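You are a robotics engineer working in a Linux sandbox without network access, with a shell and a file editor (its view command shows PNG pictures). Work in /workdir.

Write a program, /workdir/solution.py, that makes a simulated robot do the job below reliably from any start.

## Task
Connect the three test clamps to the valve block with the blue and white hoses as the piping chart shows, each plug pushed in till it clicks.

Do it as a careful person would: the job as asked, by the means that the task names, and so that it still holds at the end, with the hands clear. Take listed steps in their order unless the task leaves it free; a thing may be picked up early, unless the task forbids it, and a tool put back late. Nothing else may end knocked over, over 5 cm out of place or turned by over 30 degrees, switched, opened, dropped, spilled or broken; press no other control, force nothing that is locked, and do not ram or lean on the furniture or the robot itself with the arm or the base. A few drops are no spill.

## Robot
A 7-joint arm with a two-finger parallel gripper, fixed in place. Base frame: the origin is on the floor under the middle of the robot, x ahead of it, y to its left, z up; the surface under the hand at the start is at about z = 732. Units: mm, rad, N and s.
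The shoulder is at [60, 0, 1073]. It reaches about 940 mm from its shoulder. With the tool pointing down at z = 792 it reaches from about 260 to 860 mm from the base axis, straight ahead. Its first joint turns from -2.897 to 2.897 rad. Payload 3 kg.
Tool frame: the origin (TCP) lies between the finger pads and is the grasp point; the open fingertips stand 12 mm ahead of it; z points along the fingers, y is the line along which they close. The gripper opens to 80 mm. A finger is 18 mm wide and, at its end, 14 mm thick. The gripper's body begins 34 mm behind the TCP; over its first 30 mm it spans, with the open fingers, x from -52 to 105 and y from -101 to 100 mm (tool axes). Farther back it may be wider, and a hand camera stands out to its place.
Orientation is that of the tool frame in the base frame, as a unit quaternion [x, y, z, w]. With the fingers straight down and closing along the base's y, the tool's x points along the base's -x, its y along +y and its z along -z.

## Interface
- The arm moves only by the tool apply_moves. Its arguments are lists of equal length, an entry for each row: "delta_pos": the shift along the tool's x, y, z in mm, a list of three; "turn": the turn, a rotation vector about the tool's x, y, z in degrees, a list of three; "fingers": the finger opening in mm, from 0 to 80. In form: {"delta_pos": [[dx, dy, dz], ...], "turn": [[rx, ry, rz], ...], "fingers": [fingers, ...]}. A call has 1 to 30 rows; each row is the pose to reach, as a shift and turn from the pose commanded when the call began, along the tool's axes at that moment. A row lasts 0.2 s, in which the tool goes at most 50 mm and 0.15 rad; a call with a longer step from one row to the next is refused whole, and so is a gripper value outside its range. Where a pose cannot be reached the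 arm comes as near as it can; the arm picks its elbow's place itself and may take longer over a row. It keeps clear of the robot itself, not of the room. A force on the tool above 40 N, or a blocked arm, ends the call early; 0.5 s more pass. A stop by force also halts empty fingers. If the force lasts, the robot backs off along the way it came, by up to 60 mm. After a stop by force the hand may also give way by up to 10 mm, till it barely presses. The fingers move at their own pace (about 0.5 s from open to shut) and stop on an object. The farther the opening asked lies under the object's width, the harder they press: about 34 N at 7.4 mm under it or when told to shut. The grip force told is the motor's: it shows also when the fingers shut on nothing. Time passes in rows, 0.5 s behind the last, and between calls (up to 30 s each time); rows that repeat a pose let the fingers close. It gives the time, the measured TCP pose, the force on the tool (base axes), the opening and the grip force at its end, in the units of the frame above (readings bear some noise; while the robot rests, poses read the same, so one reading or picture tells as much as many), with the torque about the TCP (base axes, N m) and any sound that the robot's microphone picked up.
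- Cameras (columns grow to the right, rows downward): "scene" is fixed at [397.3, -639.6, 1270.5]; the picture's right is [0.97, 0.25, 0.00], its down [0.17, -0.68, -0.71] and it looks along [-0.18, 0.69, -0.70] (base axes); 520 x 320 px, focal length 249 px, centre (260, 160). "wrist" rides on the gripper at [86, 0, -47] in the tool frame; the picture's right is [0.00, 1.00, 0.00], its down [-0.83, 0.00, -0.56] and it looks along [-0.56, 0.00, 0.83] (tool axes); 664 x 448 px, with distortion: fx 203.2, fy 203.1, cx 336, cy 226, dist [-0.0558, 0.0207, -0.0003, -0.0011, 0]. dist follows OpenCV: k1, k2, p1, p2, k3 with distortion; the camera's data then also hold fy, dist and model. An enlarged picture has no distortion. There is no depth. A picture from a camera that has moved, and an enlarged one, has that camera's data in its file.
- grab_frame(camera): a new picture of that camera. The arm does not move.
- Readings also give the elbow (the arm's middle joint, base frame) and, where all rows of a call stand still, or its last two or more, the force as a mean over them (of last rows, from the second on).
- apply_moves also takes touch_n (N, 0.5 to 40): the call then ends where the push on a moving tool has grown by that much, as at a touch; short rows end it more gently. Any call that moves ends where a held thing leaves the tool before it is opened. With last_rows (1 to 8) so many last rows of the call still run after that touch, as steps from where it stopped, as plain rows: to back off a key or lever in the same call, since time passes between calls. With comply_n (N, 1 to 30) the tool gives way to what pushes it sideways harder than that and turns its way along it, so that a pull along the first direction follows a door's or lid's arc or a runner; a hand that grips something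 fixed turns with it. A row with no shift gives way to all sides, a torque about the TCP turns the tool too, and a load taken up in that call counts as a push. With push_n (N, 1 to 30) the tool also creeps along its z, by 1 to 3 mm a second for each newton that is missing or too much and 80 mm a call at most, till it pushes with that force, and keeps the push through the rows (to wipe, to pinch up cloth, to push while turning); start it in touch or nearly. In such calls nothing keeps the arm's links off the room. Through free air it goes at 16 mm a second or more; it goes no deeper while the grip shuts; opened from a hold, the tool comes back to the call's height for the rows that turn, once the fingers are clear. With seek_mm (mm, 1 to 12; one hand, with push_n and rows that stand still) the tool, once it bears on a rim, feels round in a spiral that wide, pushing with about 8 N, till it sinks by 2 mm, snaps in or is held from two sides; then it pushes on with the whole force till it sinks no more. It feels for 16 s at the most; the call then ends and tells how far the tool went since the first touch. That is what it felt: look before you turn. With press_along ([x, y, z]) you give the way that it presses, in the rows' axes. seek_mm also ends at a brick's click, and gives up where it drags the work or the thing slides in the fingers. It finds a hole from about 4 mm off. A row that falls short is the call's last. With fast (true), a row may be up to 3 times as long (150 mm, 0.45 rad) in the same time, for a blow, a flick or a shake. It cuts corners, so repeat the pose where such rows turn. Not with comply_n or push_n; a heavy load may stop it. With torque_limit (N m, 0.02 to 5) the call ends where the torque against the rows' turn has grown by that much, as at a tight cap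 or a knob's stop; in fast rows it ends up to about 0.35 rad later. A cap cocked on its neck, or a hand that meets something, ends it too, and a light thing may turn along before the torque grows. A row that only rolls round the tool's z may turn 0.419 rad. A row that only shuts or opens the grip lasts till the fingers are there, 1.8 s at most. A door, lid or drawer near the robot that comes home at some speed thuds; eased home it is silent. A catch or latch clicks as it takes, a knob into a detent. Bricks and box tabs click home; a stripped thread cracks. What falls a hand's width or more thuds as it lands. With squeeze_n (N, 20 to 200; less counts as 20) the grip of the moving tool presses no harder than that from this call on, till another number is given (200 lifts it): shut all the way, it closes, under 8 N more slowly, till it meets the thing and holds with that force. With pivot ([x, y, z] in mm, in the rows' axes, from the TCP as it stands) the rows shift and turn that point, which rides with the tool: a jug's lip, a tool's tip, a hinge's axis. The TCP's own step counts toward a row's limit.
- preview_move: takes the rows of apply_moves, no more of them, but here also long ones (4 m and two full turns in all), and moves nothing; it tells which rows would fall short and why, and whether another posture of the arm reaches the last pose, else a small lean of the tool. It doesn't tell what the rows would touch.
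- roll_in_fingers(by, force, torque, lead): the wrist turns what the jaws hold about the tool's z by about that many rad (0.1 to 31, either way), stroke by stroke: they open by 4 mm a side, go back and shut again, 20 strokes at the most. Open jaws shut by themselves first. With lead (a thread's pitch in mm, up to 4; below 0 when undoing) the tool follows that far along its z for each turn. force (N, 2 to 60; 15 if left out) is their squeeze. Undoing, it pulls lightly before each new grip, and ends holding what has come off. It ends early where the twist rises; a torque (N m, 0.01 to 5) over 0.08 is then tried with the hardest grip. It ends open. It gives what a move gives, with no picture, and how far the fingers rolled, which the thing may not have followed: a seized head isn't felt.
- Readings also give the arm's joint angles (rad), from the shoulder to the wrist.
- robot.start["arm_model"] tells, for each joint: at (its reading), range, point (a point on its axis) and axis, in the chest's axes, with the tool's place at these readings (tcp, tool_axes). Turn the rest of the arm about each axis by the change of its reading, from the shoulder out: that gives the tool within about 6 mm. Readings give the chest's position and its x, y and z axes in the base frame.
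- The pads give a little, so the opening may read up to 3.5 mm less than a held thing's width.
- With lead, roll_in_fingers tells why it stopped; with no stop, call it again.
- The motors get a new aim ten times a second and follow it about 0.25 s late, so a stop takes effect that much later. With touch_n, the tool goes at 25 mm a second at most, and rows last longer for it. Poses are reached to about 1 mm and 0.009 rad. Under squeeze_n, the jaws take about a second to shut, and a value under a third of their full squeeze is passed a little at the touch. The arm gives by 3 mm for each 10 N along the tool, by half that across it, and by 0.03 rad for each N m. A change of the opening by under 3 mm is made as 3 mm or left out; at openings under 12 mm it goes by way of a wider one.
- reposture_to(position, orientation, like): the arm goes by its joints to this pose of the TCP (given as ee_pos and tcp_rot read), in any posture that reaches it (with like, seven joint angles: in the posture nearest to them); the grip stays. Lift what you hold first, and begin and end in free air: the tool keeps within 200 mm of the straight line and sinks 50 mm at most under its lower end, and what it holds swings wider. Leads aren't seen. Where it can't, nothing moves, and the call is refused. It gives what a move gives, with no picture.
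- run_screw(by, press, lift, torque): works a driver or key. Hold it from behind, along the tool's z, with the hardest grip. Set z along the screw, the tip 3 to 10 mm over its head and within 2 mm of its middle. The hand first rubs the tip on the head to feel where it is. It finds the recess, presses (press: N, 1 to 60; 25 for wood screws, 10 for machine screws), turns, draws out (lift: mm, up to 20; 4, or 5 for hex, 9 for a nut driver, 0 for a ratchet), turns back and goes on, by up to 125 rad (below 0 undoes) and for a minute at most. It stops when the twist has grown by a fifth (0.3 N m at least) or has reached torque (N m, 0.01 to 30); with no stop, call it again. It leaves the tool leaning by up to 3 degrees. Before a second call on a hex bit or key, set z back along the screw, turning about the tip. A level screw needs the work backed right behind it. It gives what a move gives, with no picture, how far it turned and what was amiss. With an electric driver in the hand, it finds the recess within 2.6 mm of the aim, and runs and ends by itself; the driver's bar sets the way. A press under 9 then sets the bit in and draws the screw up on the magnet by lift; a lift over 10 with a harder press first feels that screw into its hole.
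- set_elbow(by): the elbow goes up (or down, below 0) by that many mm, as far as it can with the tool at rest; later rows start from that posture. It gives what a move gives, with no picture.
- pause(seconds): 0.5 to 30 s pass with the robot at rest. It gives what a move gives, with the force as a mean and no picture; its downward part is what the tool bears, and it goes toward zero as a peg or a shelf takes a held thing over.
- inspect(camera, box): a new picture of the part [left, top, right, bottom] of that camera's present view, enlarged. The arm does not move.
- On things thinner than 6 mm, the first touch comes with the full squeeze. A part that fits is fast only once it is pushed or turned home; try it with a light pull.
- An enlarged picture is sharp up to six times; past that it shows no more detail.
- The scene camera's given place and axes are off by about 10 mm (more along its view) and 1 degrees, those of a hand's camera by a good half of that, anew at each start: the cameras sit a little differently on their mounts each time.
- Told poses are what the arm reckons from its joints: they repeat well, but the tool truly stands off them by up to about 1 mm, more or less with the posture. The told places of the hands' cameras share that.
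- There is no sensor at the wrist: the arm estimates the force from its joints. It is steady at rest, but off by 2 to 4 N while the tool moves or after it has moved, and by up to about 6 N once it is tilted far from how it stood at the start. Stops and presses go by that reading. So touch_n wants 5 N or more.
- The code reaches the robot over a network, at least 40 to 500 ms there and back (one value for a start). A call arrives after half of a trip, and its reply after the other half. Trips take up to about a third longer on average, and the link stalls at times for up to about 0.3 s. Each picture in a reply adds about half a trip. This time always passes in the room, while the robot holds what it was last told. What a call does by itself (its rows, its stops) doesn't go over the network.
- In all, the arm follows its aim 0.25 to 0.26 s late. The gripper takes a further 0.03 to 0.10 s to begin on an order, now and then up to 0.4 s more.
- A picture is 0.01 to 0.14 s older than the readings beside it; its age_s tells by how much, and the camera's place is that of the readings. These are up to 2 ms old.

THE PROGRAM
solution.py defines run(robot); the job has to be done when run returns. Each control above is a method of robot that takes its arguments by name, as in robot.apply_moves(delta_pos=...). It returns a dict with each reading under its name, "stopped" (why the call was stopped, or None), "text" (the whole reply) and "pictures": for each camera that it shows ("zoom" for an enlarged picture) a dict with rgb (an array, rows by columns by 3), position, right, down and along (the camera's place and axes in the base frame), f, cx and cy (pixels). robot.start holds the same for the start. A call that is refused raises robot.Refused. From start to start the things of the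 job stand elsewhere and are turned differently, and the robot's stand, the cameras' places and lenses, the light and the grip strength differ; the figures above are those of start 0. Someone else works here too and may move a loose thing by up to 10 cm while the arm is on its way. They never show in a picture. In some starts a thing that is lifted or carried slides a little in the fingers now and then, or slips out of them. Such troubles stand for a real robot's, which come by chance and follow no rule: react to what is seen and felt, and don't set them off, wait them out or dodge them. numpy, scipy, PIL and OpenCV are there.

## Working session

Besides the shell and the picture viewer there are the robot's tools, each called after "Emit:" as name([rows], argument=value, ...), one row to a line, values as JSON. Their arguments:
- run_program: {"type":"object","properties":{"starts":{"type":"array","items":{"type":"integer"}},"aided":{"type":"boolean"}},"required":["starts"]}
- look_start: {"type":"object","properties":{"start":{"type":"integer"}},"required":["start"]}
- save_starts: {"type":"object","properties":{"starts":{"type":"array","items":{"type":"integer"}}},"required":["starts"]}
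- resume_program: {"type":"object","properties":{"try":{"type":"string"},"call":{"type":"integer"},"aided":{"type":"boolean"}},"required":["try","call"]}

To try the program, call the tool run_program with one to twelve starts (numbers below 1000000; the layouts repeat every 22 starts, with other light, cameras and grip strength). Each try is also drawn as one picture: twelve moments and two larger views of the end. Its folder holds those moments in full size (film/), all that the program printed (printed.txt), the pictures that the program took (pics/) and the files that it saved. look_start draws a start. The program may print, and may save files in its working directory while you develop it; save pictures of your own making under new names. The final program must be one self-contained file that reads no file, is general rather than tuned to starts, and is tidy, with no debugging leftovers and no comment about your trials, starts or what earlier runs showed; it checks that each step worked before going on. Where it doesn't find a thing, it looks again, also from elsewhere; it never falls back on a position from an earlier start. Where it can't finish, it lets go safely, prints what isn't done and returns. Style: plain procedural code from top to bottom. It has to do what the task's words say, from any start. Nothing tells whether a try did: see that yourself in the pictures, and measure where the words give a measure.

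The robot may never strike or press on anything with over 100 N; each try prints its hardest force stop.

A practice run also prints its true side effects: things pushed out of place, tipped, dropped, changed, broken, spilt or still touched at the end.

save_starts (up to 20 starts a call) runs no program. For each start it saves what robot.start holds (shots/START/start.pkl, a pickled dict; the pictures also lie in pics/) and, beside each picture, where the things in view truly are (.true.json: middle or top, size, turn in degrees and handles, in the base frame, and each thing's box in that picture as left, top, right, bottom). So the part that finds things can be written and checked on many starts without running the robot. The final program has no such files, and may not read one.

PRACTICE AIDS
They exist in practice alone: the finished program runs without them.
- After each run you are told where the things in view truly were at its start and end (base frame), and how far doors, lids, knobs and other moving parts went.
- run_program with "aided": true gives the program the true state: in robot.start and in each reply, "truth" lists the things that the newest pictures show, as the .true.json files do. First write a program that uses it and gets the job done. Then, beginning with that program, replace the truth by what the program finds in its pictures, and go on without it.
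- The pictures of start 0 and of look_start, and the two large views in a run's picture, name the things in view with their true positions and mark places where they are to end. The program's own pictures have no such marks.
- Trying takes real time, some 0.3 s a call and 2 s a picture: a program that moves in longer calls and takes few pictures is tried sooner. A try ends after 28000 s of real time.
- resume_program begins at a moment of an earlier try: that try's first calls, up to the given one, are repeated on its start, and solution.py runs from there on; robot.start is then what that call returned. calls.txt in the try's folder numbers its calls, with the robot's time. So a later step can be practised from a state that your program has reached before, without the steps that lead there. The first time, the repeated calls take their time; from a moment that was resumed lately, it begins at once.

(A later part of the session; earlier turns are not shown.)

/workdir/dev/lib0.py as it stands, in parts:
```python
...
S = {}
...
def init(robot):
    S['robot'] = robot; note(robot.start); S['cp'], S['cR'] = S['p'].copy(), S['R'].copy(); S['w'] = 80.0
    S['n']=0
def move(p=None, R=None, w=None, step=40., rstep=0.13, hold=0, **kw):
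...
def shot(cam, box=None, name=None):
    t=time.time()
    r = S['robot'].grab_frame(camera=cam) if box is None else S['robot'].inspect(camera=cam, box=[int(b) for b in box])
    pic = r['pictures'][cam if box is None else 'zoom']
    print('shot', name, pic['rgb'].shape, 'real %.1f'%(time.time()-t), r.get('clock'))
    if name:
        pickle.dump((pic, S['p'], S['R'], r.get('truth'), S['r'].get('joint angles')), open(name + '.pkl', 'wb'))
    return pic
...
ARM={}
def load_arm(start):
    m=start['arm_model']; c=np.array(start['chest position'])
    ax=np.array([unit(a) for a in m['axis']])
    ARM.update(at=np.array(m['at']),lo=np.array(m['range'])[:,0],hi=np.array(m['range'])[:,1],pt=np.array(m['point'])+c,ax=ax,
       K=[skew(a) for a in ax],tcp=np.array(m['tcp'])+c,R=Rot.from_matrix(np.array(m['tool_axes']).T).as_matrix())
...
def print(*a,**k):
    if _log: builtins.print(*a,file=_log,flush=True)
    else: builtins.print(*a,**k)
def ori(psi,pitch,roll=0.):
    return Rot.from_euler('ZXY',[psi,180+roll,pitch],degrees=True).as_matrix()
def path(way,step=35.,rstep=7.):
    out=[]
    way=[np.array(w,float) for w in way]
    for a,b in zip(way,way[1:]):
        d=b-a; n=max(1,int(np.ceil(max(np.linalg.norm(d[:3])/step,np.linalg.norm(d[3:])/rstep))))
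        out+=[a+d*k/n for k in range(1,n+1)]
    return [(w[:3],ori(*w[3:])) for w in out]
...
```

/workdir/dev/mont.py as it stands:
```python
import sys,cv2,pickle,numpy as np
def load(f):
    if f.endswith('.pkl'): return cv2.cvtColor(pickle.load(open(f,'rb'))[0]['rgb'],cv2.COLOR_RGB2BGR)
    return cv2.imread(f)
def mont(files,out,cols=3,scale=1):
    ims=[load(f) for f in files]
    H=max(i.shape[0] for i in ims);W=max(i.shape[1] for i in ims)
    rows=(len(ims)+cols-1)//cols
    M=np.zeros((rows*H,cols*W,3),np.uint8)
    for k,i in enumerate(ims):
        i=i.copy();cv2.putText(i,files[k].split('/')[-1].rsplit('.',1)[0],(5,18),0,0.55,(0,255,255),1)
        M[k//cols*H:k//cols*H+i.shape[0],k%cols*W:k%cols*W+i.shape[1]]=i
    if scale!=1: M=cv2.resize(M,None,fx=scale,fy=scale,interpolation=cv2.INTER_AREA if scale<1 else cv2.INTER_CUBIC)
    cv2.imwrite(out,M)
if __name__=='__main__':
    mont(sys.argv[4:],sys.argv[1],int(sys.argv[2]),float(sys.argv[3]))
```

View /workdir/v/a.png

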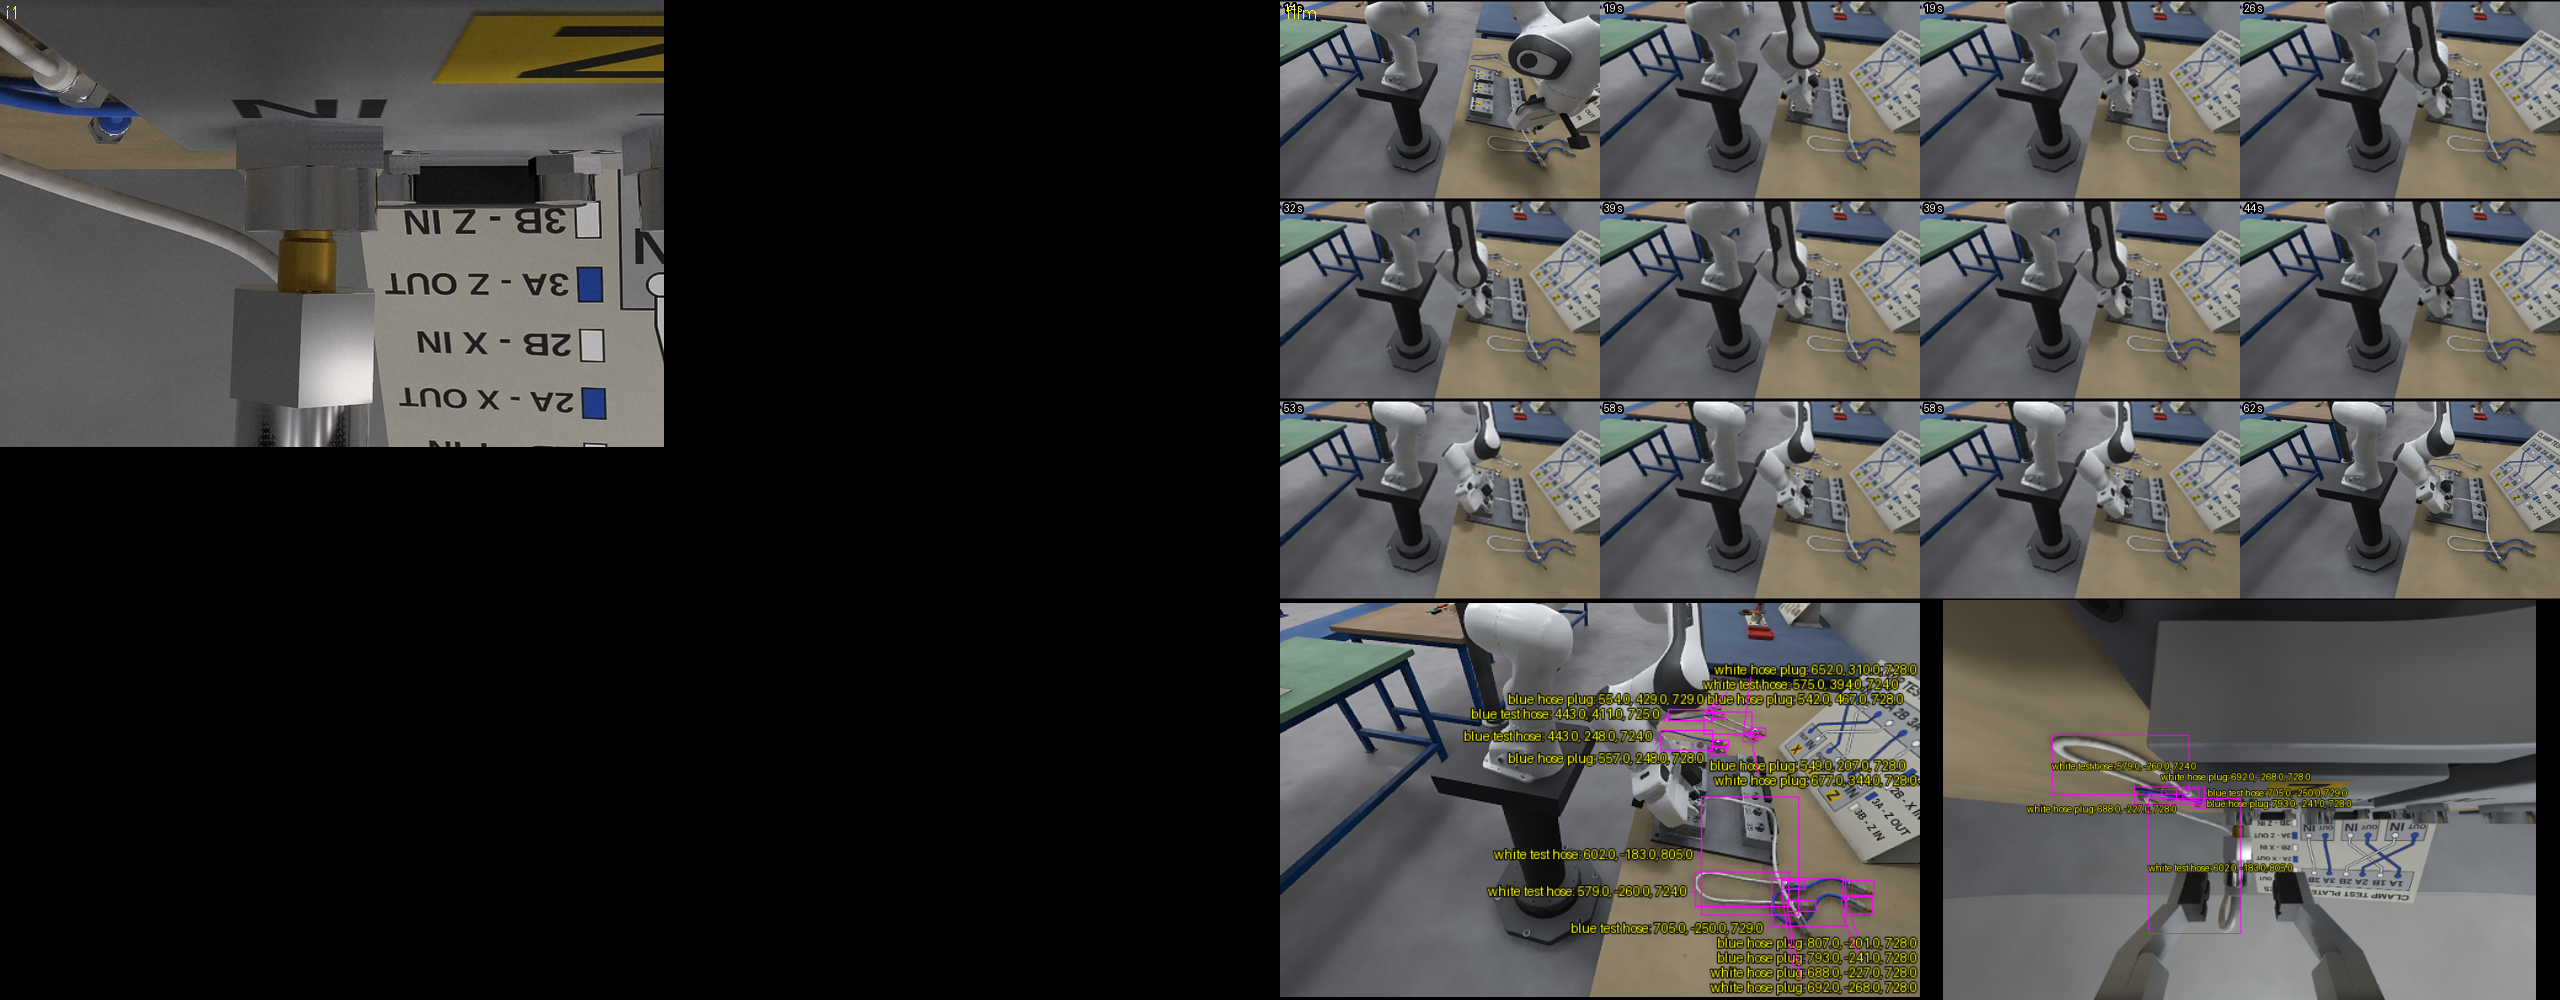

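```bash
cd /workdir; for r in 009 010; do echo == $r; cat runs/${r}_start0/log.txt | grep -v '^move\|^shot' | cut -c1-260 | head -50; done; cat dev/e6.py
```

```text
== 009
dict_keys(['stopped', 'text', 'clock', 'ee_pos', 'tcp_rot', 'force', 'mean force', 'ft_torque', 'gripper_width', 'grip_force', 'joint angles', 'elbow', "joints allow a turn about the tool's z of", 'chest position', 'chest axes', 'truth', 'pictures', 'arm_model
clock: 22.4  |ee_pos: [481.1, -141.5, 810.4]  |force: [-2.2, 0.3, -1.7]  |mean force: [-2.2, 0.19, -1.91]  |ft_torque: [-0.07, -0.35, -0.09]  |gripper_width: 17.2  |grip_force: 33.7
clock: 23.6  |ee_pos: [480.6, -141.8, 808.5]  |force: [-3.7, -0.7, -0.5]  |mean force: [-3.8, -0.59, -0.38]  |ft_torque: [-0.08, -0.35, -0.13]  |gripper_width: 17.2  |grip_force: 34.4
clock: 24.9  |ee_pos: [480.6, -142.1, 807.8]  |force: [-5.6, -0.8, 1.8]  |mean force: [-5.56, -0.75, 1.83]  |ft_torque: [-0.07, -0.37, -0.16]  |gripper_width: 17.2  |grip_force: 33.8
clock: 26.1  |ee_pos: [480.7, -142.1, 805.9]  |force: [-4.8, -2.8, 2.4]  |mean force: [-4.81, -2.62, 2.29]  |ft_torque: [-0.07, -0.34, -0.12]  |gripper_width: 17.2  |grip_force: 33.6
clock: 27.4  |ee_pos: [480.8, -142.1, 805.0]  |force: [-5.2, -1.7, 5.9]  |mean force: [-5.17, -1.81, 5.71]  |ft_torque: [-0.16, -0.43, -0.14]  |gripper_width: 17.2  |grip_force: 34.4
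clock: 28.6  |ee_pos: [481.1, -142.1, 802.5]  |force: [-4.9, -1.9, 3.8]  |mean force: [-4.83, -1.81, 3.33]  |ft_torque: [-0.06, -0.49, -0.12]  |gripper_width: 17.2  |grip_force: 34.0
clock: 29.8  |ee_pos: [481.0, -142.1, 802.5]  |force: [-5.5, -1.1, 9.9]  |mean force: [-5.52, -1.01, 9.94]  |ft_torque: [-0.04, -0.52, -0.12]  |gripper_width: 17.2  |grip_force: 34.4
clock: 31.1  |ee_pos: [481.1, -142.2, 802.0]  |force: [-5.9, -0.6, 14.3]  |mean force: [-5.99, -0.58, 14.5]  |ft_torque: [-0.01, -0.56, -0.11]  |gripper_width: 17.2  |grip_force: 33.9
clock: 32.3  |ee_pos: [481.1, -142.3, 801.2]  |force: [-4.6, 0.4, 17.4]  |mean force: [-5.48, 0.28, 17.25]  |ft_torque: [-0.01, -0.67, -0.16]  |gripper_width: 17.2  |grip_force: 34.0
clock: 33.5  |ee_pos: [481.3, -142.0, 799.7]  |force: [-5.0, 0.3, 18.2]  |mean force: [-4.97, 0.32, 17.99]  |ft_torque: [0.03, -0.72, -0.13]  |gripper_width: 17.2  |grip_force: 33.6
clock: 34.8  |ee_pos: [481.3, -142.1, 797.1]  |force: [-4.5, -0.5, 17.9]  |mean force: [-4.35, -0.45, 17.98]  |ft_torque: [-0.04, -0.78, -0.11]  |gripper_width: 17.2  |grip_force: 33.7
clock: 36.0  |ee_pos: [481.7, -142.0, 795.3]  |force: [-5.5, -0.6, 20.2]  |mean force: [-5.38, -0.57, 19.96]  |ft_torque: [-0.04, -0.85, -0.05]  |gripper_width: 17.2  |grip_force: 34.3
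clock: 37.7  |ee_pos: [481.7, -142.1, 795.4]  |force: [-3.2, -2.8, 1.5]  |mean force: [-3.23, -2.82, 1.57]  |ft_torque: [-0.08, -0.78, -0.07]  |gripper_width: 17.2  |grip_force: 34.5
clock: 38.9  |ee_pos: [481.5, -142.1, 796.3]  |force: [-2.2, -3.2, -4.1]  |mean force: [-2.18, -3.14, -4.1]  |ft_torque: [-0.15, -0.67, -0.1]  |gripper_width: 17.2  |grip_force: 33.8
clock: 40.4  |ee_pos: [481.0, -142.2, 795.6]  |force: [-3.9, -0.6, 11.5]  |mean force: [-3.87, -0.49, 11.45]  |ft_torque: [-0.09, -0.7, -0.17]  |gripper_width: 17.2  |grip_force: 33.9
    {'name': 'white hose plug', 'centre': [688.0, -227.0, 728.0], 'yaw': -177.0, 'tilt': 90, 'foot_top_z': [720.0, 736.0]}
    {'name': 'white hose plug', 'centre': [692.0, -268.0, 728.0], 'yaw': 118.0, 'tilt': 90, 'foot_top_z': [720.0, 736.0]}
== 010
clock: 47.4  |ee_pos: [488.2, -140.9, 836.5]  |force: [-0.8, 0.8, 2.5]  |mean force: [-0.73, 0.86, 2.73]  |ft_torque: [-0.06, -0.38, -0.17]  |gripper_width: 8.4  |grip_force: 0.5
clock: 48.6  |ee_pos: [488.3, -141.8, 836.5]  |force: [-0.6, 1.2, 8.3]  |mean force: [-0.66, 1.17, 8.36]  |ft_torque: [-0.07, -0.43, -0.2]  |gripper_width: 8.0  |grip_force: 0.1
clock: 49.9  |ee_pos: [488.8, -141.7, 836.3]  |force: [-0.8, 0.8, 11.3]  |mean force: [-0.83, 0.78, 11.17]  |ft_torque: [-0.1, -0.52, -0.16]  |gripper_width: 8.4  |grip_force: 0.0
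clock: 51.1  |ee_pos: [489.2, -141.7, 835.8]  |force: [-1.1, 1.1, 16.8]  |mean force: [-1.11, 1.15, 16.76]  |ft_torque: [-0.12, -0.53, -0.15]  |gripper_width: 8.0  |grip_force: 0.1
clock: 52.3  |ee_pos: [489.5, -141.5, 835.6]  |force: [-1.7, 0.4, 22.7]  |mean force: [-1.79, 0.49, 22.77]  |ft_torque: [-0.16, -0.48, -0.15]  |gripper_width: 8.4  |grip_force: 0.6
clock: 53.5  |ee_pos: [489.5, -141.8, 835.4]  |force: [-2.5, 1.2, 28.7]  |mean force: [-2.21, 1.56, 28.8]  |ft_torque: [-0.1, -0.49, -0.14]  |gripper_width: 8.0  |grip_force: 0.1
clock: 54.8  |ee_pos: [489.5, -141.8, 835.3]  |force: [-3.2, 1.3, 34.5]  |mean force: [-3.27, 1.46, 34.48]  |ft_torque: [-0.11, -0.5, -0.14]  |gripper_width: 8.0  |grip_force: 0.0
def run(robot):
    init(robot); load_arm(robot.start) if 'arm_model' in robot.start else None
    S['w']=0
    print(robot.start.keys())
    R=ori(180,-45)
    move([480.8,-141.1,818],R,step=10,hold=2)
    shot('wrist',[276,220,396,380],'i0')
    for z in np.arange(810,786,-2):
        r=move([480.8,-141.1,z],R,hold=2); brief(r)
        if r['force'][2]>28 or 'click' in r['text']: break
    shot('wrist',[276,220,396,380],'i1')
    truth(S['p'],60)
    r=move(S['cp']+[0,0,6],R,hold=2); brief(r)
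    r=move(S['cp']+[0,0,3],R,hold=2); brief(r)
    truth(S['p'],60)
    r=move(S['cp']+[0,0,-6],R,hold=2); brief(r)
    move(w=34,hold=2)
    shot('wrist',[276,220,396,380],'i2')
    move(S['cp']-R[:,2]*60,hold=2)
    shot('wrist',name='i3')
    zoom('scene',[560,-200,800],90,'s1')
    truth(S['p'])
```

```bash
cd /workdir; for r in 011 012; do echo == $r; cat runs/${r}_start0/log.txt | grep -v '^move\|^shot' | cut -c1-360 | head -30; done; ls runs/01*_start0/*.pkl runs/009_start0/*.pkl
```

```text
== 011
clock: 47.2  |ee_pos: [482.9, -141.5, 798.9]  |force: [-2.6, -1.1, -1.4]  |mean force: [-2.85, -0.68, -1.57]  |ft_torque: [-0.34, -0.6, -0.2]  |gripper_width: 17.2  |grip_force: 33.7
clock: 48.5  |ee_pos: [482.7, -141.7, 800.2]  |force: [-2.1, -1.6, -6.8]  |mean force: [-1.99, -1.55, -6.83]  |ft_torque: [-0.36, -0.6, -0.21]  |gripper_width: 17.2  |grip_force: 34.5
clock: 49.7  |ee_pos: [482.7, -141.3, 801.9]  |force: [-2.3, -1.7, -7.5]  |mean force: [-2.24, -1.69, -7.28]  |ft_torque: [-0.28, -0.75, -0.28]  |gripper_width: 17.2  |grip_force: 34.3
clock: 50.9  |ee_pos: [482.6, -141.4, 805.2]  |force: [-2.5, -1.6, -2.7]  |mean force: [-2.62, -1.46, -2.71]  |ft_torque: [-0.16, -0.76, -0.3]  |gripper_width: 17.2  |grip_force: 34.2
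clock: 52.2  |ee_pos: [482.6, -140.7, 806.4]  |force: [-2.7, 1.0, -4.1]  |mean force: [-2.82, 0.86, -4.05]  |ft_torque: [-0.1, -0.68, -0.34]  |gripper_width: 17.2  |grip_force: 34.4
clock: 53.4  |ee_pos: [482.5, -141.0, 808.7]  |force: [-3.1, 0.8, -3.9]  |mean force: [-3.25, 0.78, -3.78]  |ft_torque: [-0.01, -0.63, -0.27]  |gripper_width: 17.2  |grip_force: 34.1
clock: 54.7  |ee_pos: [482.5, -141.0, 810.3]  |force: [-3.0, 0.7, -3.3]  |mean force: [-3.11, 0.61, -3.31]  |ft_torque: [-0.1, -0.59, -0.31]  |gripper_width: 17.2  |grip_force: 34.4
clock: 55.9  |ee_pos: [482.5, -140.8, 812.5]  |force: [-3.2, 0.5, -3.6]  |mean force: [-3.31, 0.5, -3.55]  |ft_torque: [-0.14, -0.67, -0.26]  |gripper_width: 17.2  |grip_force: 34.2
clock: 57.1  |ee_pos: [482.8, -141.0, 814.2]  |force: [-3.5, 0.8, -3.5]  |mean force: [-3.52, 0.79, -3.44]  |ft_torque: [-0.19, -0.59, -0.22]  |gripper_width: 17.2  |grip_force: 34.1
clock: 58.4  |ee_pos: [482.8, -141.0, 816.7]  |force: [-3.4, 0.5, -2.9]  |mean force: [-3.34, 0.48, -2.83]  |ft_torque: [-0.11, -0.67, -0.17]  |gripper_width: 17.2  |grip_force: 33.7
clock: 59.6  |ee_pos: [482.7, -140.9, 818.7]  |force: [-3.5, 0.7, -2.6]  |mean force: [-3.5, 0.65, -2.57]  |ft_torque: [-0.04, -0.65, -0.25]  |gripper_width: 17.2  |grip_force: 34.5
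clock: 60.8  |ee_pos: [482.7, -141.0, 820.6]  |force: [-3.5, 0.7, -2.9]  |mean force: [-3.53, 0.74, -2.78]  |ft_torque: [-0.14, -0.54, -0.31]  |gripper_width: 17.2  |grip_force: 33.8
    {'name': 'white hose plug', 'centre': [489.0, -141.0, 821.0], 'yaw': -177.0, 'tilt': 2, 'foot_top_z': [798.0, 844.0]}
== 012
clock: 26.3  |ee_pos: [479.5, -142.2, 800.5]  |force: [-3.7, 2.2, 2.5]  |mean force: [-2.92, 1.08, 5.85]  |ft_torque: [0.12, -0.51, -0.1]  |gripper_width: 17.2  |grip_force: 34.0  |the tool went since the first touch: [-0.6, -0.1, -5.7]  |stopped in row 3: it sank and bears again, or is held from two sides; the commanded pose is now the measured one
clock: 27.7  |ee_pos: [479.4, -142.3, 800.3]  |force: [-4.4, 2.6, 11.0]  |mean force: [-4.25, 2.4, 10.32]  |ft_torque: [0.12, -0.57, -0.09]  |gripper_width: 17.2  |grip_force: 33.8
[1.5, 0, 0]
clock: 28.9  |ee_pos: [479.6, -142.3, 800.2]  |force: [-6.0, 2.2, 11.3]  |mean force: [-6.03, 2.21, 11.27]  |ft_torque: [0.1, -0.54, -0.1]  |gripper_width: 17.2  |grip_force: 33.8
[0, 1.5, 0]
clock: 30.2  |ee_pos: [479.6, -142.2, 800.2]  |force: [-3.8, 0.5, 7.7]  |mean force: [-3.67, 0.25, 7.63]  |ft_torque: [0.07, -0.56, -0.12]  |gripper_width: 17.2  |grip_force: 34.3
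[-1.5, 0, 0]
clock: 31.4  |ee_pos: [479.6, -142.3, 800.2]  |force: [-2.3, 2.8, 7.8]  |mean force: [-2.29, 2.62, 7.86]  |ft_torque: [0.09, -0.59, -0.1]  |gripper_width: 17.2  |grip_force: 34.2
[0, -1.5, 0]
clock: 32.6  |ee_pos: [479.6, -142.4, 800.2]  |force: [-4.6, 4.9, 9.0]  |mean force: [-4.15, 4.91, 8.65]  |ft_torque: [0.15, -0.54, -0.08]  |gripper_width: 17.2  |grip_force: 34.4
tilt [3, 0, 0]
clock: 33.9  |ee_pos: [479.7, -143.1, 800.3]  |force: [-4.4, 2.1, 8.9]  |mean force: [-4.54, 2.32, 8.89]  |ft_torque: [0.05, -0.54, -0.13]  |gripper_width: 17.2  |grip_force: 34.1
tilt [0, 3, 0]
clock: 35.1  |ee_pos: [480.5, -142.3, 800.4]  |force: [-3.9, 0.5, 8.5]  |mean force: [-4.36, -0.03, 8.31]  |ft_torque: [0.0, -0.63, -0.03]  |gripper_width: 17.2  |grip_force: 34.1
tilt [-3, 0, 0]
clock: 36.4  |ee_pos: [479.8, -141.3, 799.9]  |force: [-3.7, 1.5, 8.2]  |mean force: [-3.87, 1.72, 8.36]  |ft_torque: [-0.06, -0.56, -0.06]  |gripper_width: 17.2  |grip_force: 34.0
tilt [0, -3, 0]
clock: 37.6  |ee_pos: [478.6, -142.4, 799.4]  |force: [-4.8, 1.9, 8.6]  |mean force: [-4.79, 1.67, 8.62]  |ft_torque: [-0.04, -0.47, -0.19]  |gripper_width: 17.2  |grip_force: 34.4
runs/009_start0/i0.pkl
runs/009_start0/i1.pkl
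runs/009_start0/i2.pkl
runs/009_start0/i3.pkl
runs/009_start0/s1.pkl
runs/010_start0/i0.pkl
runs/010_start0/i1.pkl
runs/010_start0/i2.pkl
runs/011_start0/i0.pkl
runs/011_start0/i1.pkl
runs/011_start0/i2.pkl
runs/012_start0/i0.pkl
runs/012_start0/i1.pkl
runs/013_start0/i1.pkl
```

```bash
cd /workdir; python3 dev/mont.py v/a.png 3 1 runs/009_start0/i0.pkl runs/009_start0/i1.pkl runs/009_start0/i2.pkl runs/010_start0/i0.pkl runs/010_start0/i1.pkl runs/011_start0/i0.pkl runs/011_start0/i1.pkl runs/011_start0/i2.pkl runs/012_start0/i1.pkl; ls start0 start0/pics; cat runs/009_start0/printed.txt | head
```

```text
start0:
pics

start0/pics:
000_scene.json
000_scene.png
000_wrist.json
000_wrist.png
```

View /workdir/v/a.png

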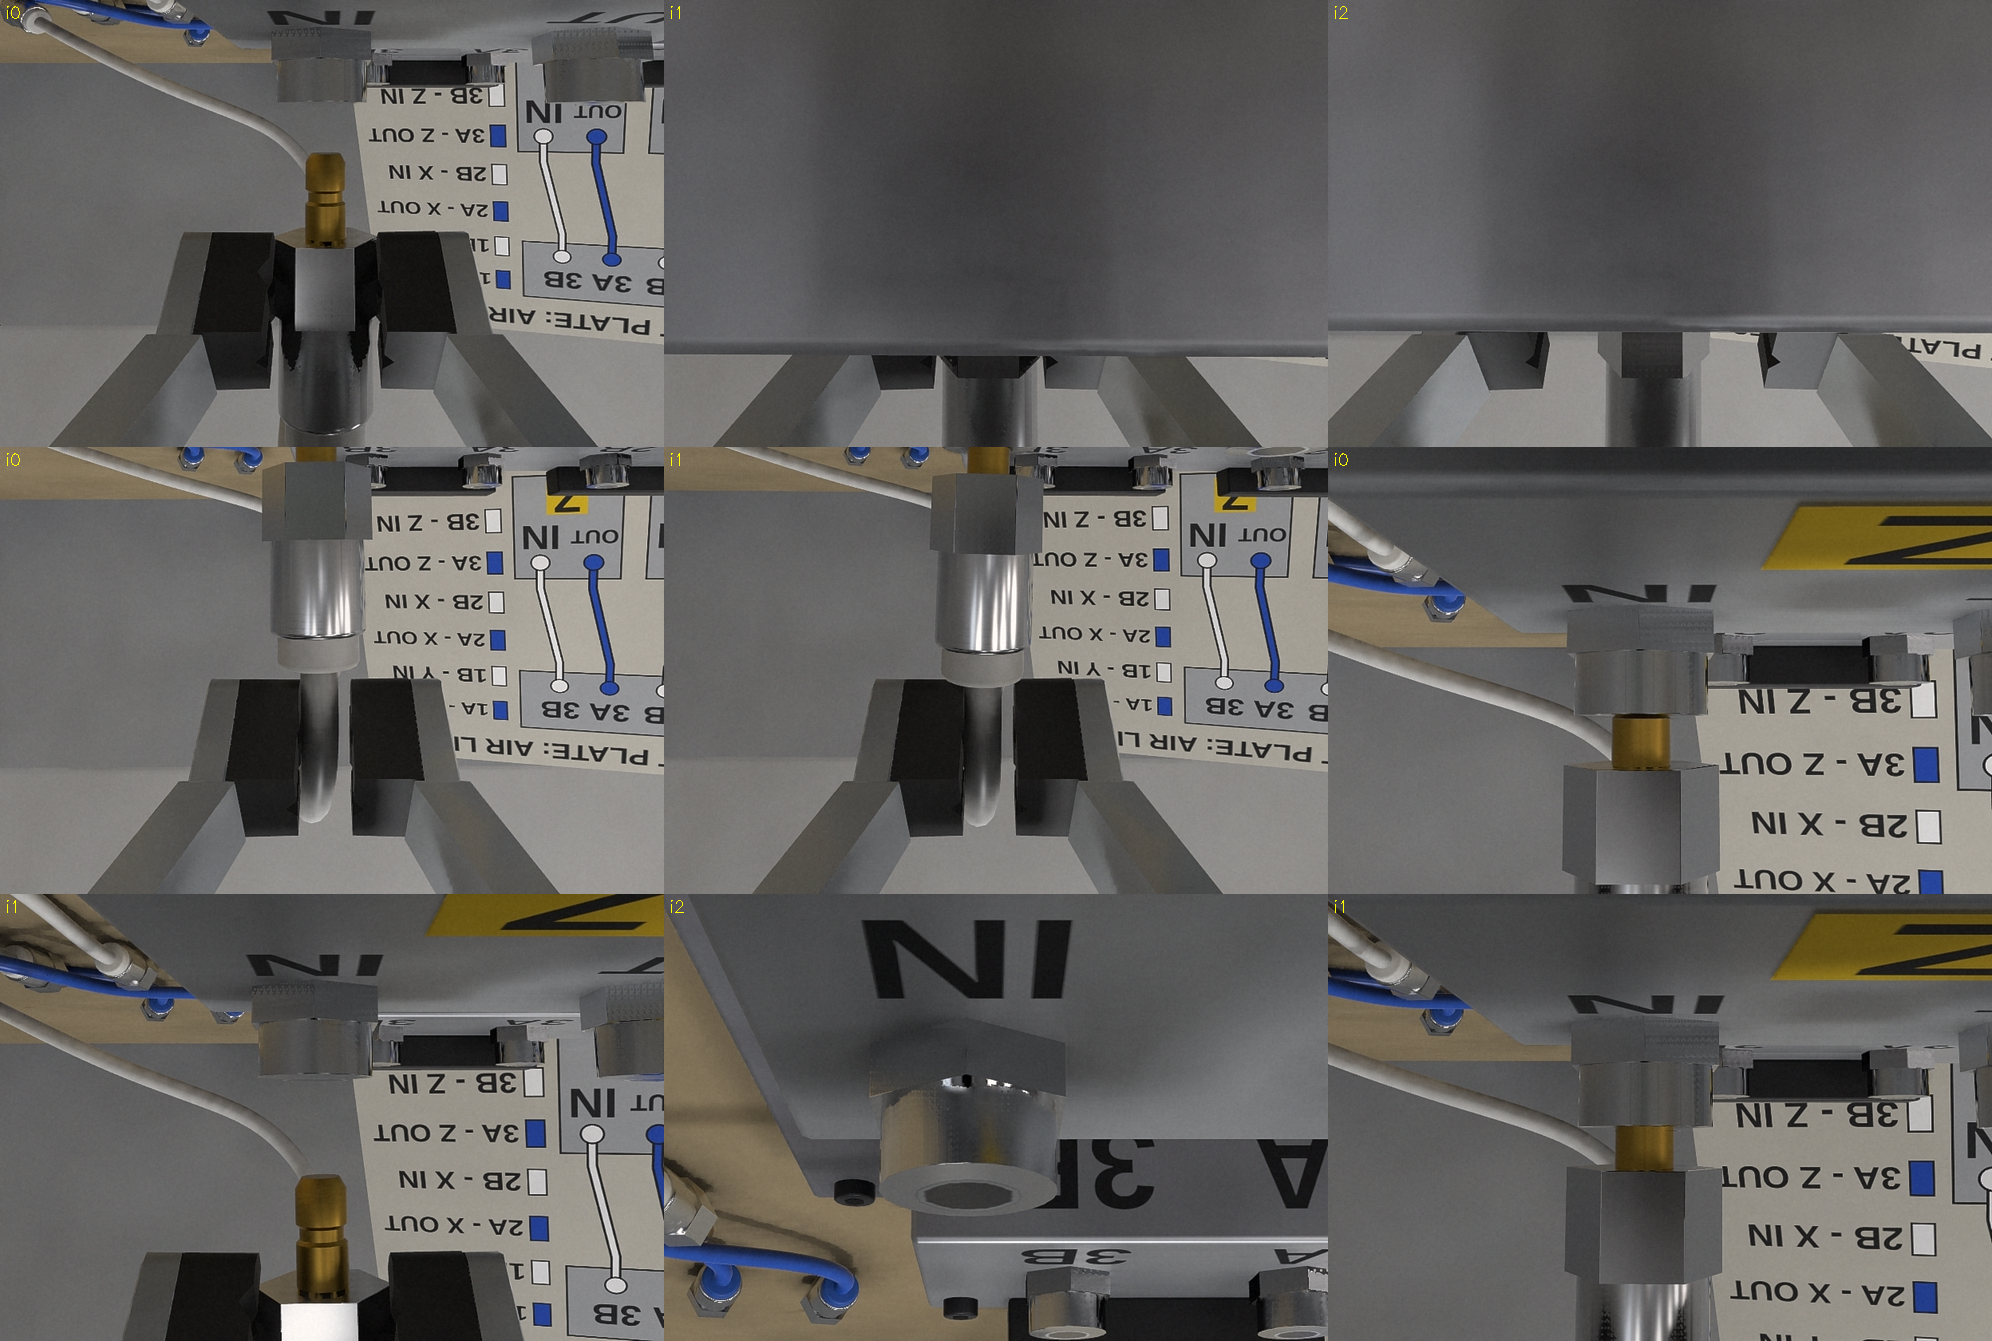

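```bash
cd /workdir; cat runs/012_start0/calls.txt | head -14; cat > dev/e11.py <<'EOF'
def short(r,tag=''):
    extra=[l for l in r['text'].split('\n') if not l.startswith(('clock','ee_pos','tcp_rot','force','mean force','ft_torque','gripper_width','grip_force','joint','elbow','chest'))]
    print('>>',tag,r['ee_pos'],r.get('mean force',r['force']),r['gripper_width'],extra)
    return bool(extra)
def run(robot):
    init(robot); load_arm(robot.start)
    print(robot.start['text'])
    S['w']=0
    R=ori(180,-45); P=S['p'].copy(); T=np.array([489,-141.8,780.])
    P=P+[-0.3,0.3,-5.5]
    r=move(P,R,hold=2); short(r,'load')
    for d in ([-1.5,0,0],[1.5,0,0],[0,0,0],[0,1.5,0],[0,-1.5,0],[0,0,-1.5],[-2,0,-1.5],[2,0,-1.5],[0,2,-2],[0,-2,-2]):
        r=move(P+d,R,hold=2)
        if short(r,d): break
    move(S['p'],R,hold=1)
    move(w=34,hold=2)
    move([470,-141.5,822],R,step=10,hold=1)
    shot('wrist',[296,200,376,300],'i1')
    P=np.array([484,-141.8,816.])
    move(P,R,step=10,hold=2); r=move(w=0,hold=3); short(r,'regrip')
    for z in range(2,22,2):
        r=move(P-[0,0,z],R,hold=2)
        if short(r,z) or r['force'][2]>31: break
    P=S['cp'].copy()
    for d in ([-1.5,0,0],[1.5,0,0],[0,0,0],[0,1.5,0],[0,-1.5,0]):
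        r=move(P+d,R,hold=2)
        if short(r,d): break
    move(S['p'],R,hold=1)
    move(w=34,hold=2)
    move([470,-141.5,822],R,step=10,hold=1)
    shot('wrist',[296,200,376,300],'i2')
EOF
cat dev/lib0.py dev/e11.py > solution.py
```

```text
1 6.3 s apply_moves
2 8.2 s apply_moves
3 10.0 s apply_moves
4 10.2 s inspect
5 13.7 s apply_moves
6 13.8 s grab_frame
7 14.0 s inspect
8 19.1 s apply_moves
9 20.9 s apply_moves
10 26.3 s apply_moves
11 26.4 s inspect
12 27.7 s apply_moves
13 28.9 s apply_moves
14 30.2 s apply_moves
```

Emit:
resume_program(try="runs/012_start0", call=10, aided=true)

```text
start 0: the program ran to its end; ended at 62 s after 29 calls; force stops 0; side effects: none; picture: runs/014_start0/film.png
truly, at the start (base frame, mm): blue test hose middle [443.0, 248.0, 724.0]; blue hose plug middle [557.0, 248.0, 728.0], turned 170.0 degrees; blue hose plug middle [549.0, 207.0, 728.0], turned 170.0 degrees; blue test hose middle [443.0, 411.0, 725.0]; blue hose plug middle [542.0, 467.0, 728.0], turned -162.0 degrees; blue hose plug middle [554.0, 429.0, 729.0], turned -62.0 degrees; blue test hose middle [706.0, -250.0, 729.0]; blue hose plug middle [807.0, -201.0, 728.0], turned 162.0 degrees; blue hose plug middle [793.0, -241.0, 728.0], turned 156.0 degrees; white test hose middle [575.0, 394.0, 724.0]; white hose plug middle [677.0, 344.0, 728.0], turned 144.0 degrees; white hose plug middle [652.0, 310.0, 728.0], turned 144.0 degrees; white test hose middle [579.0, -260.0, 724.0]; white hose plug middle [688.0, -227.0, 728.0], turned -172.0 degrees; white hose plug middle [692.0, -268.0, 728.0], turned -176.0 degrees; white test hose middle [641.0, -385.0, 724.0]
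truly, at the end (base frame, mm): blue hose plug middle [557.0, 248.0, 728.0], turned 170.0 degrees; blue hose plug middle [549.0, 207.0, 728.0], turned 170.0 degrees; blue hose plug middle [542.0, 467.0, 728.0], turned -162.0 degrees; blue hose plug middle [554.0, 429.0, 729.0], turned -62.0 degrees; blue test hose middle [705.0, -250.0, 729.0]; blue hose plug middle [807.0, -201.0, 728.0], turned 162.0 degrees; blue hose plug middle [793.0, -241.0, 728.0], turned 155.0 degrees; white test hose middle [575.0, 394.0, 724.0]; white hose plug middle [677.0, 344.0, 728.0], turned 144.0 degrees; white hose plug middle [652.0, 310.0, 728.0], turned 144.0 degrees; white test hose middle [579.0, -260.0, 724.0]; white hose plug middle [688.0, -227.0, 728.0], turned -177.0 degrees; white hose plug middle [692.0, -268.0, 728.0], turned 118.0 degrees; white test hose middle [602.0, -180.0, 803.0]; white hose plug middle [689.0, -312.0, 731.0], turned 26.0 degrees; white hose plug middle [488.0, -142.0, 794.0], turned -180.0 degrees
```

```bash
cd /workdir; grep -v '^move\|^shot' runs/014_start0/log.txt | cut -c1-250; python3 dev/mont.py v/a.png 2 1 runs/014_start0/i1.pkl runs/014_start0/i2.pkl
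```

```text
clock: 26.3
ee_pos: [479.5, -142.2, 800.5]
tcp_rot: [0.001, 0.918, 0.001, 0.397]
force: [-3.7, 2.2, 2.5]
mean force: [-2.92, 1.08, 5.85]
ft_torque: [0.12, -0.51, -0.1]
gripper_width: 17.2
grip_force: 33.8
joint angles: [-0.864, 0.328, 0.449, 2.559, 2.69, 0.501, -3.143]
elbow: [199.1, -107.9, 1347.9]
joints allow a turn about the tool's z of: [5.585, -0.524]
the tool went since the first touch: [-0.6, -0.1, -5.7]
chest position: [-0.1, 0.0, 1073.1]
chest axes: [[1.0, 0.0, 0.0001], [0.0, 1.0, -0.0001], [-0.0001, 0.0001, 1.0]]
stopped in row 3: it sank and bears again, or is held from two sides; the commanded pose is now the measured one
>> load [480.1, -142.4, 799.7] [-3.56, 3.26, 15.82] 17.2 []
>> [-1.5, 0, 0] [480.0, -142.3, 799.7] [-0.29, 1.65, 13.1] 17.2 []
>> [1.5, 0, 0] [480.1, -142.4, 799.7] [-6.35, 2.29, 14.77] 17.2 []
>> [0, 0, 0] [480.1, -142.4, 799.7] [-2.76, 3.18, 14.13] 17.2 []
>> [0, 1.5, 0] [480.1, -142.2, 799.6] [-1.73, -1.41, 12.91] 17.2 []
>> [0, -1.5, 0] [480.1, -142.4, 799.6] [-2.88, 5.0, 14.32] 17.2 []
>> [0, 0, -1.5] [480.1, -142.1, 799.0] [-2.96, 3.41, 17.65] 17.2 []
>> [-2, 0, -1.5] [479.6, -142.1, 796.2] [1.51, 1.0, 7.7] 17.2 ['heard: snap']
>> regrip [484.3, -141.6, 815.6] [-2.61, 2.88, 0.08] 14.8 []
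>> 2 [484.2, -141.7, 815.5] [-3.25, 3.09, 5.9] 14.4 []
>> 4 [484.3, -141.8, 814.5] [-3.31, 3.33, 9.6] 14.4 []
>> 6 [484.2, -142.1, 814.4] [-4.15, 3.57, 14.83] 14.4 []
>> 8 [484.1, -142.2, 814.3] [-5.14, 4.5, 20.92] 14.4 []
>> 10 [484.1, -142.3, 814.2] [-5.98, 5.29, 26.84] 14.4 []
>> 12 [484.2, -142.3, 814.0] [-6.67, 6.0, 31.65] 14.4 []
>> [-1.5, 0, 0] [484.0, -142.3, 813.9] [-4.53, 4.34, 31.5] 14.4 []
>> [1.5, 0, 0] [484.2, -142.3, 813.9] [-8.49, 4.86, 29.62] 14.4 []
>> [0, 0, 0] [484.1, -142.3, 813.8] [-6.75, 5.52, 29.42] 14.4 []
>> [0, 1.5, 0] [484.1, -142.1, 813.8] [-5.64, 0.88, 28.34] 14.4 []
>> [0, -1.5, 0] [484.1, -142.4, 813.8] [-7.25, 7.31, 29.66] 14.4 []
```

View /workdir/v/a.png

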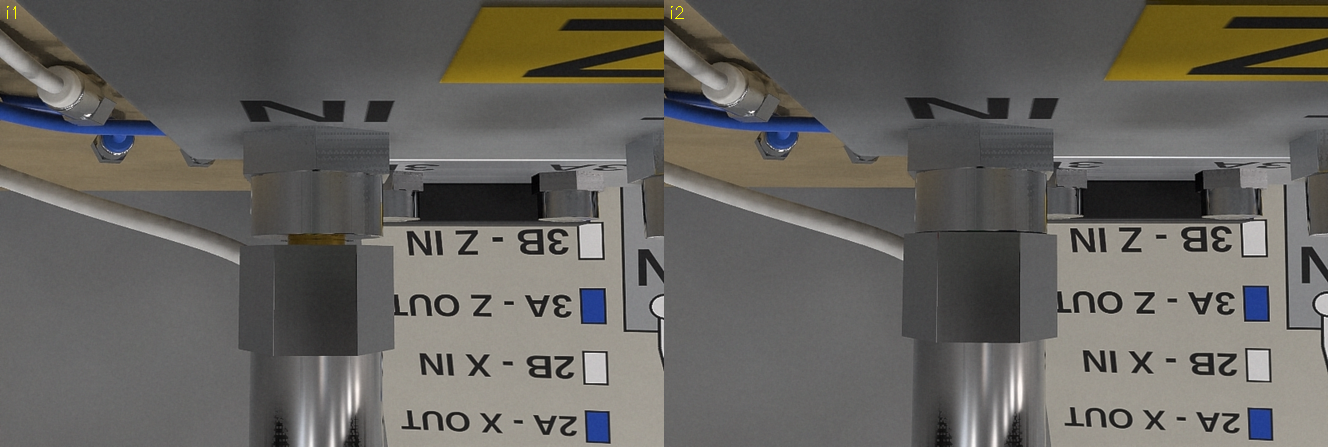

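```bash
cd /workdir; cat > dev/t3.py <<'EOF'
import sys; sys.path.insert(0,'dev')
from lib0 import *
st=pickle.load(open('shots/0/start.pkl','rb')); load_arm(st)
for k,v in ARM.items():
    if k!='K': print(k); print(v)
print(st.keys())
print({k:(v if k!='rgb' else v.shape) for k,v in st['pictures']['wrist'].items()})
EOF
python3 dev/t3.py; python3 dev/mont.py v/a.png 3 1 runs/007_start{0,1,2,3,4,5,6,7,8,9,10,11}/hi0.pkl
```

```text
at
[ 0.04 -0.29  0.    2.58  0.    0.85  0.04]
lo
[-2.86 -1.73 -2.86  0.1  -2.86 -0.58 -3.65]
hi
[2.86 1.73 2.86 3.04 2.86 3.12 2.08]
pt
[[  60.    -0.1 1073.1]
 [  60.    -0.1 1073.1]
 [ -29.8   -3.4 1376.1]
 [  49.3   -0.4 1399.5]
 [ 392.7   12.7 1209.4]
 [ 392.7   12.7 1209.4]
 [ 480.7   16.  1102.5]]
ax
[[ 0.    0.    1.  ]
 [-0.04  1.    0.  ]
 [-0.28 -0.01  0.96]
 [-0.04  1.   -0.  ]
 [ 0.75  0.03 -0.66]
 [-0.04  1.   -0.  ]
 [ 0.   -0.   -1.  ]]
tcp
[ 480.8   16.  1002.5]
R
[[-1.  0.  0.]
 [ 0.  1. -0.]
 [-0. -0. -1.]]
dict_keys(['stopped', 'text', 'clock', 'ee_pos', 'tcp_rot', 'force', 'ft_torque', 'gripper_width', 'grip_force', 'joint angles', 'elbow', 'chest position', 'chest axes', 'pictures', 'arm_model'])
{'position': array([ 395.2,   16.2, 1048.7]), 'right': array([-0.,  1.,  0.]), 'down': array([0.83, 0.  , 0.56]), 'along': array([ 0.56,  0.  , -0.83]), 'f': 203.2, 'cx': 336.0, 'cy': 226.0, 'fy': 203.1, 'dist': array([-0.06,  0.02, -0.  , -0.  ,  0.  ]), 'model': 'radial', 'age_s': 0.049, 'rgb': (448, 664, 3)}
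```

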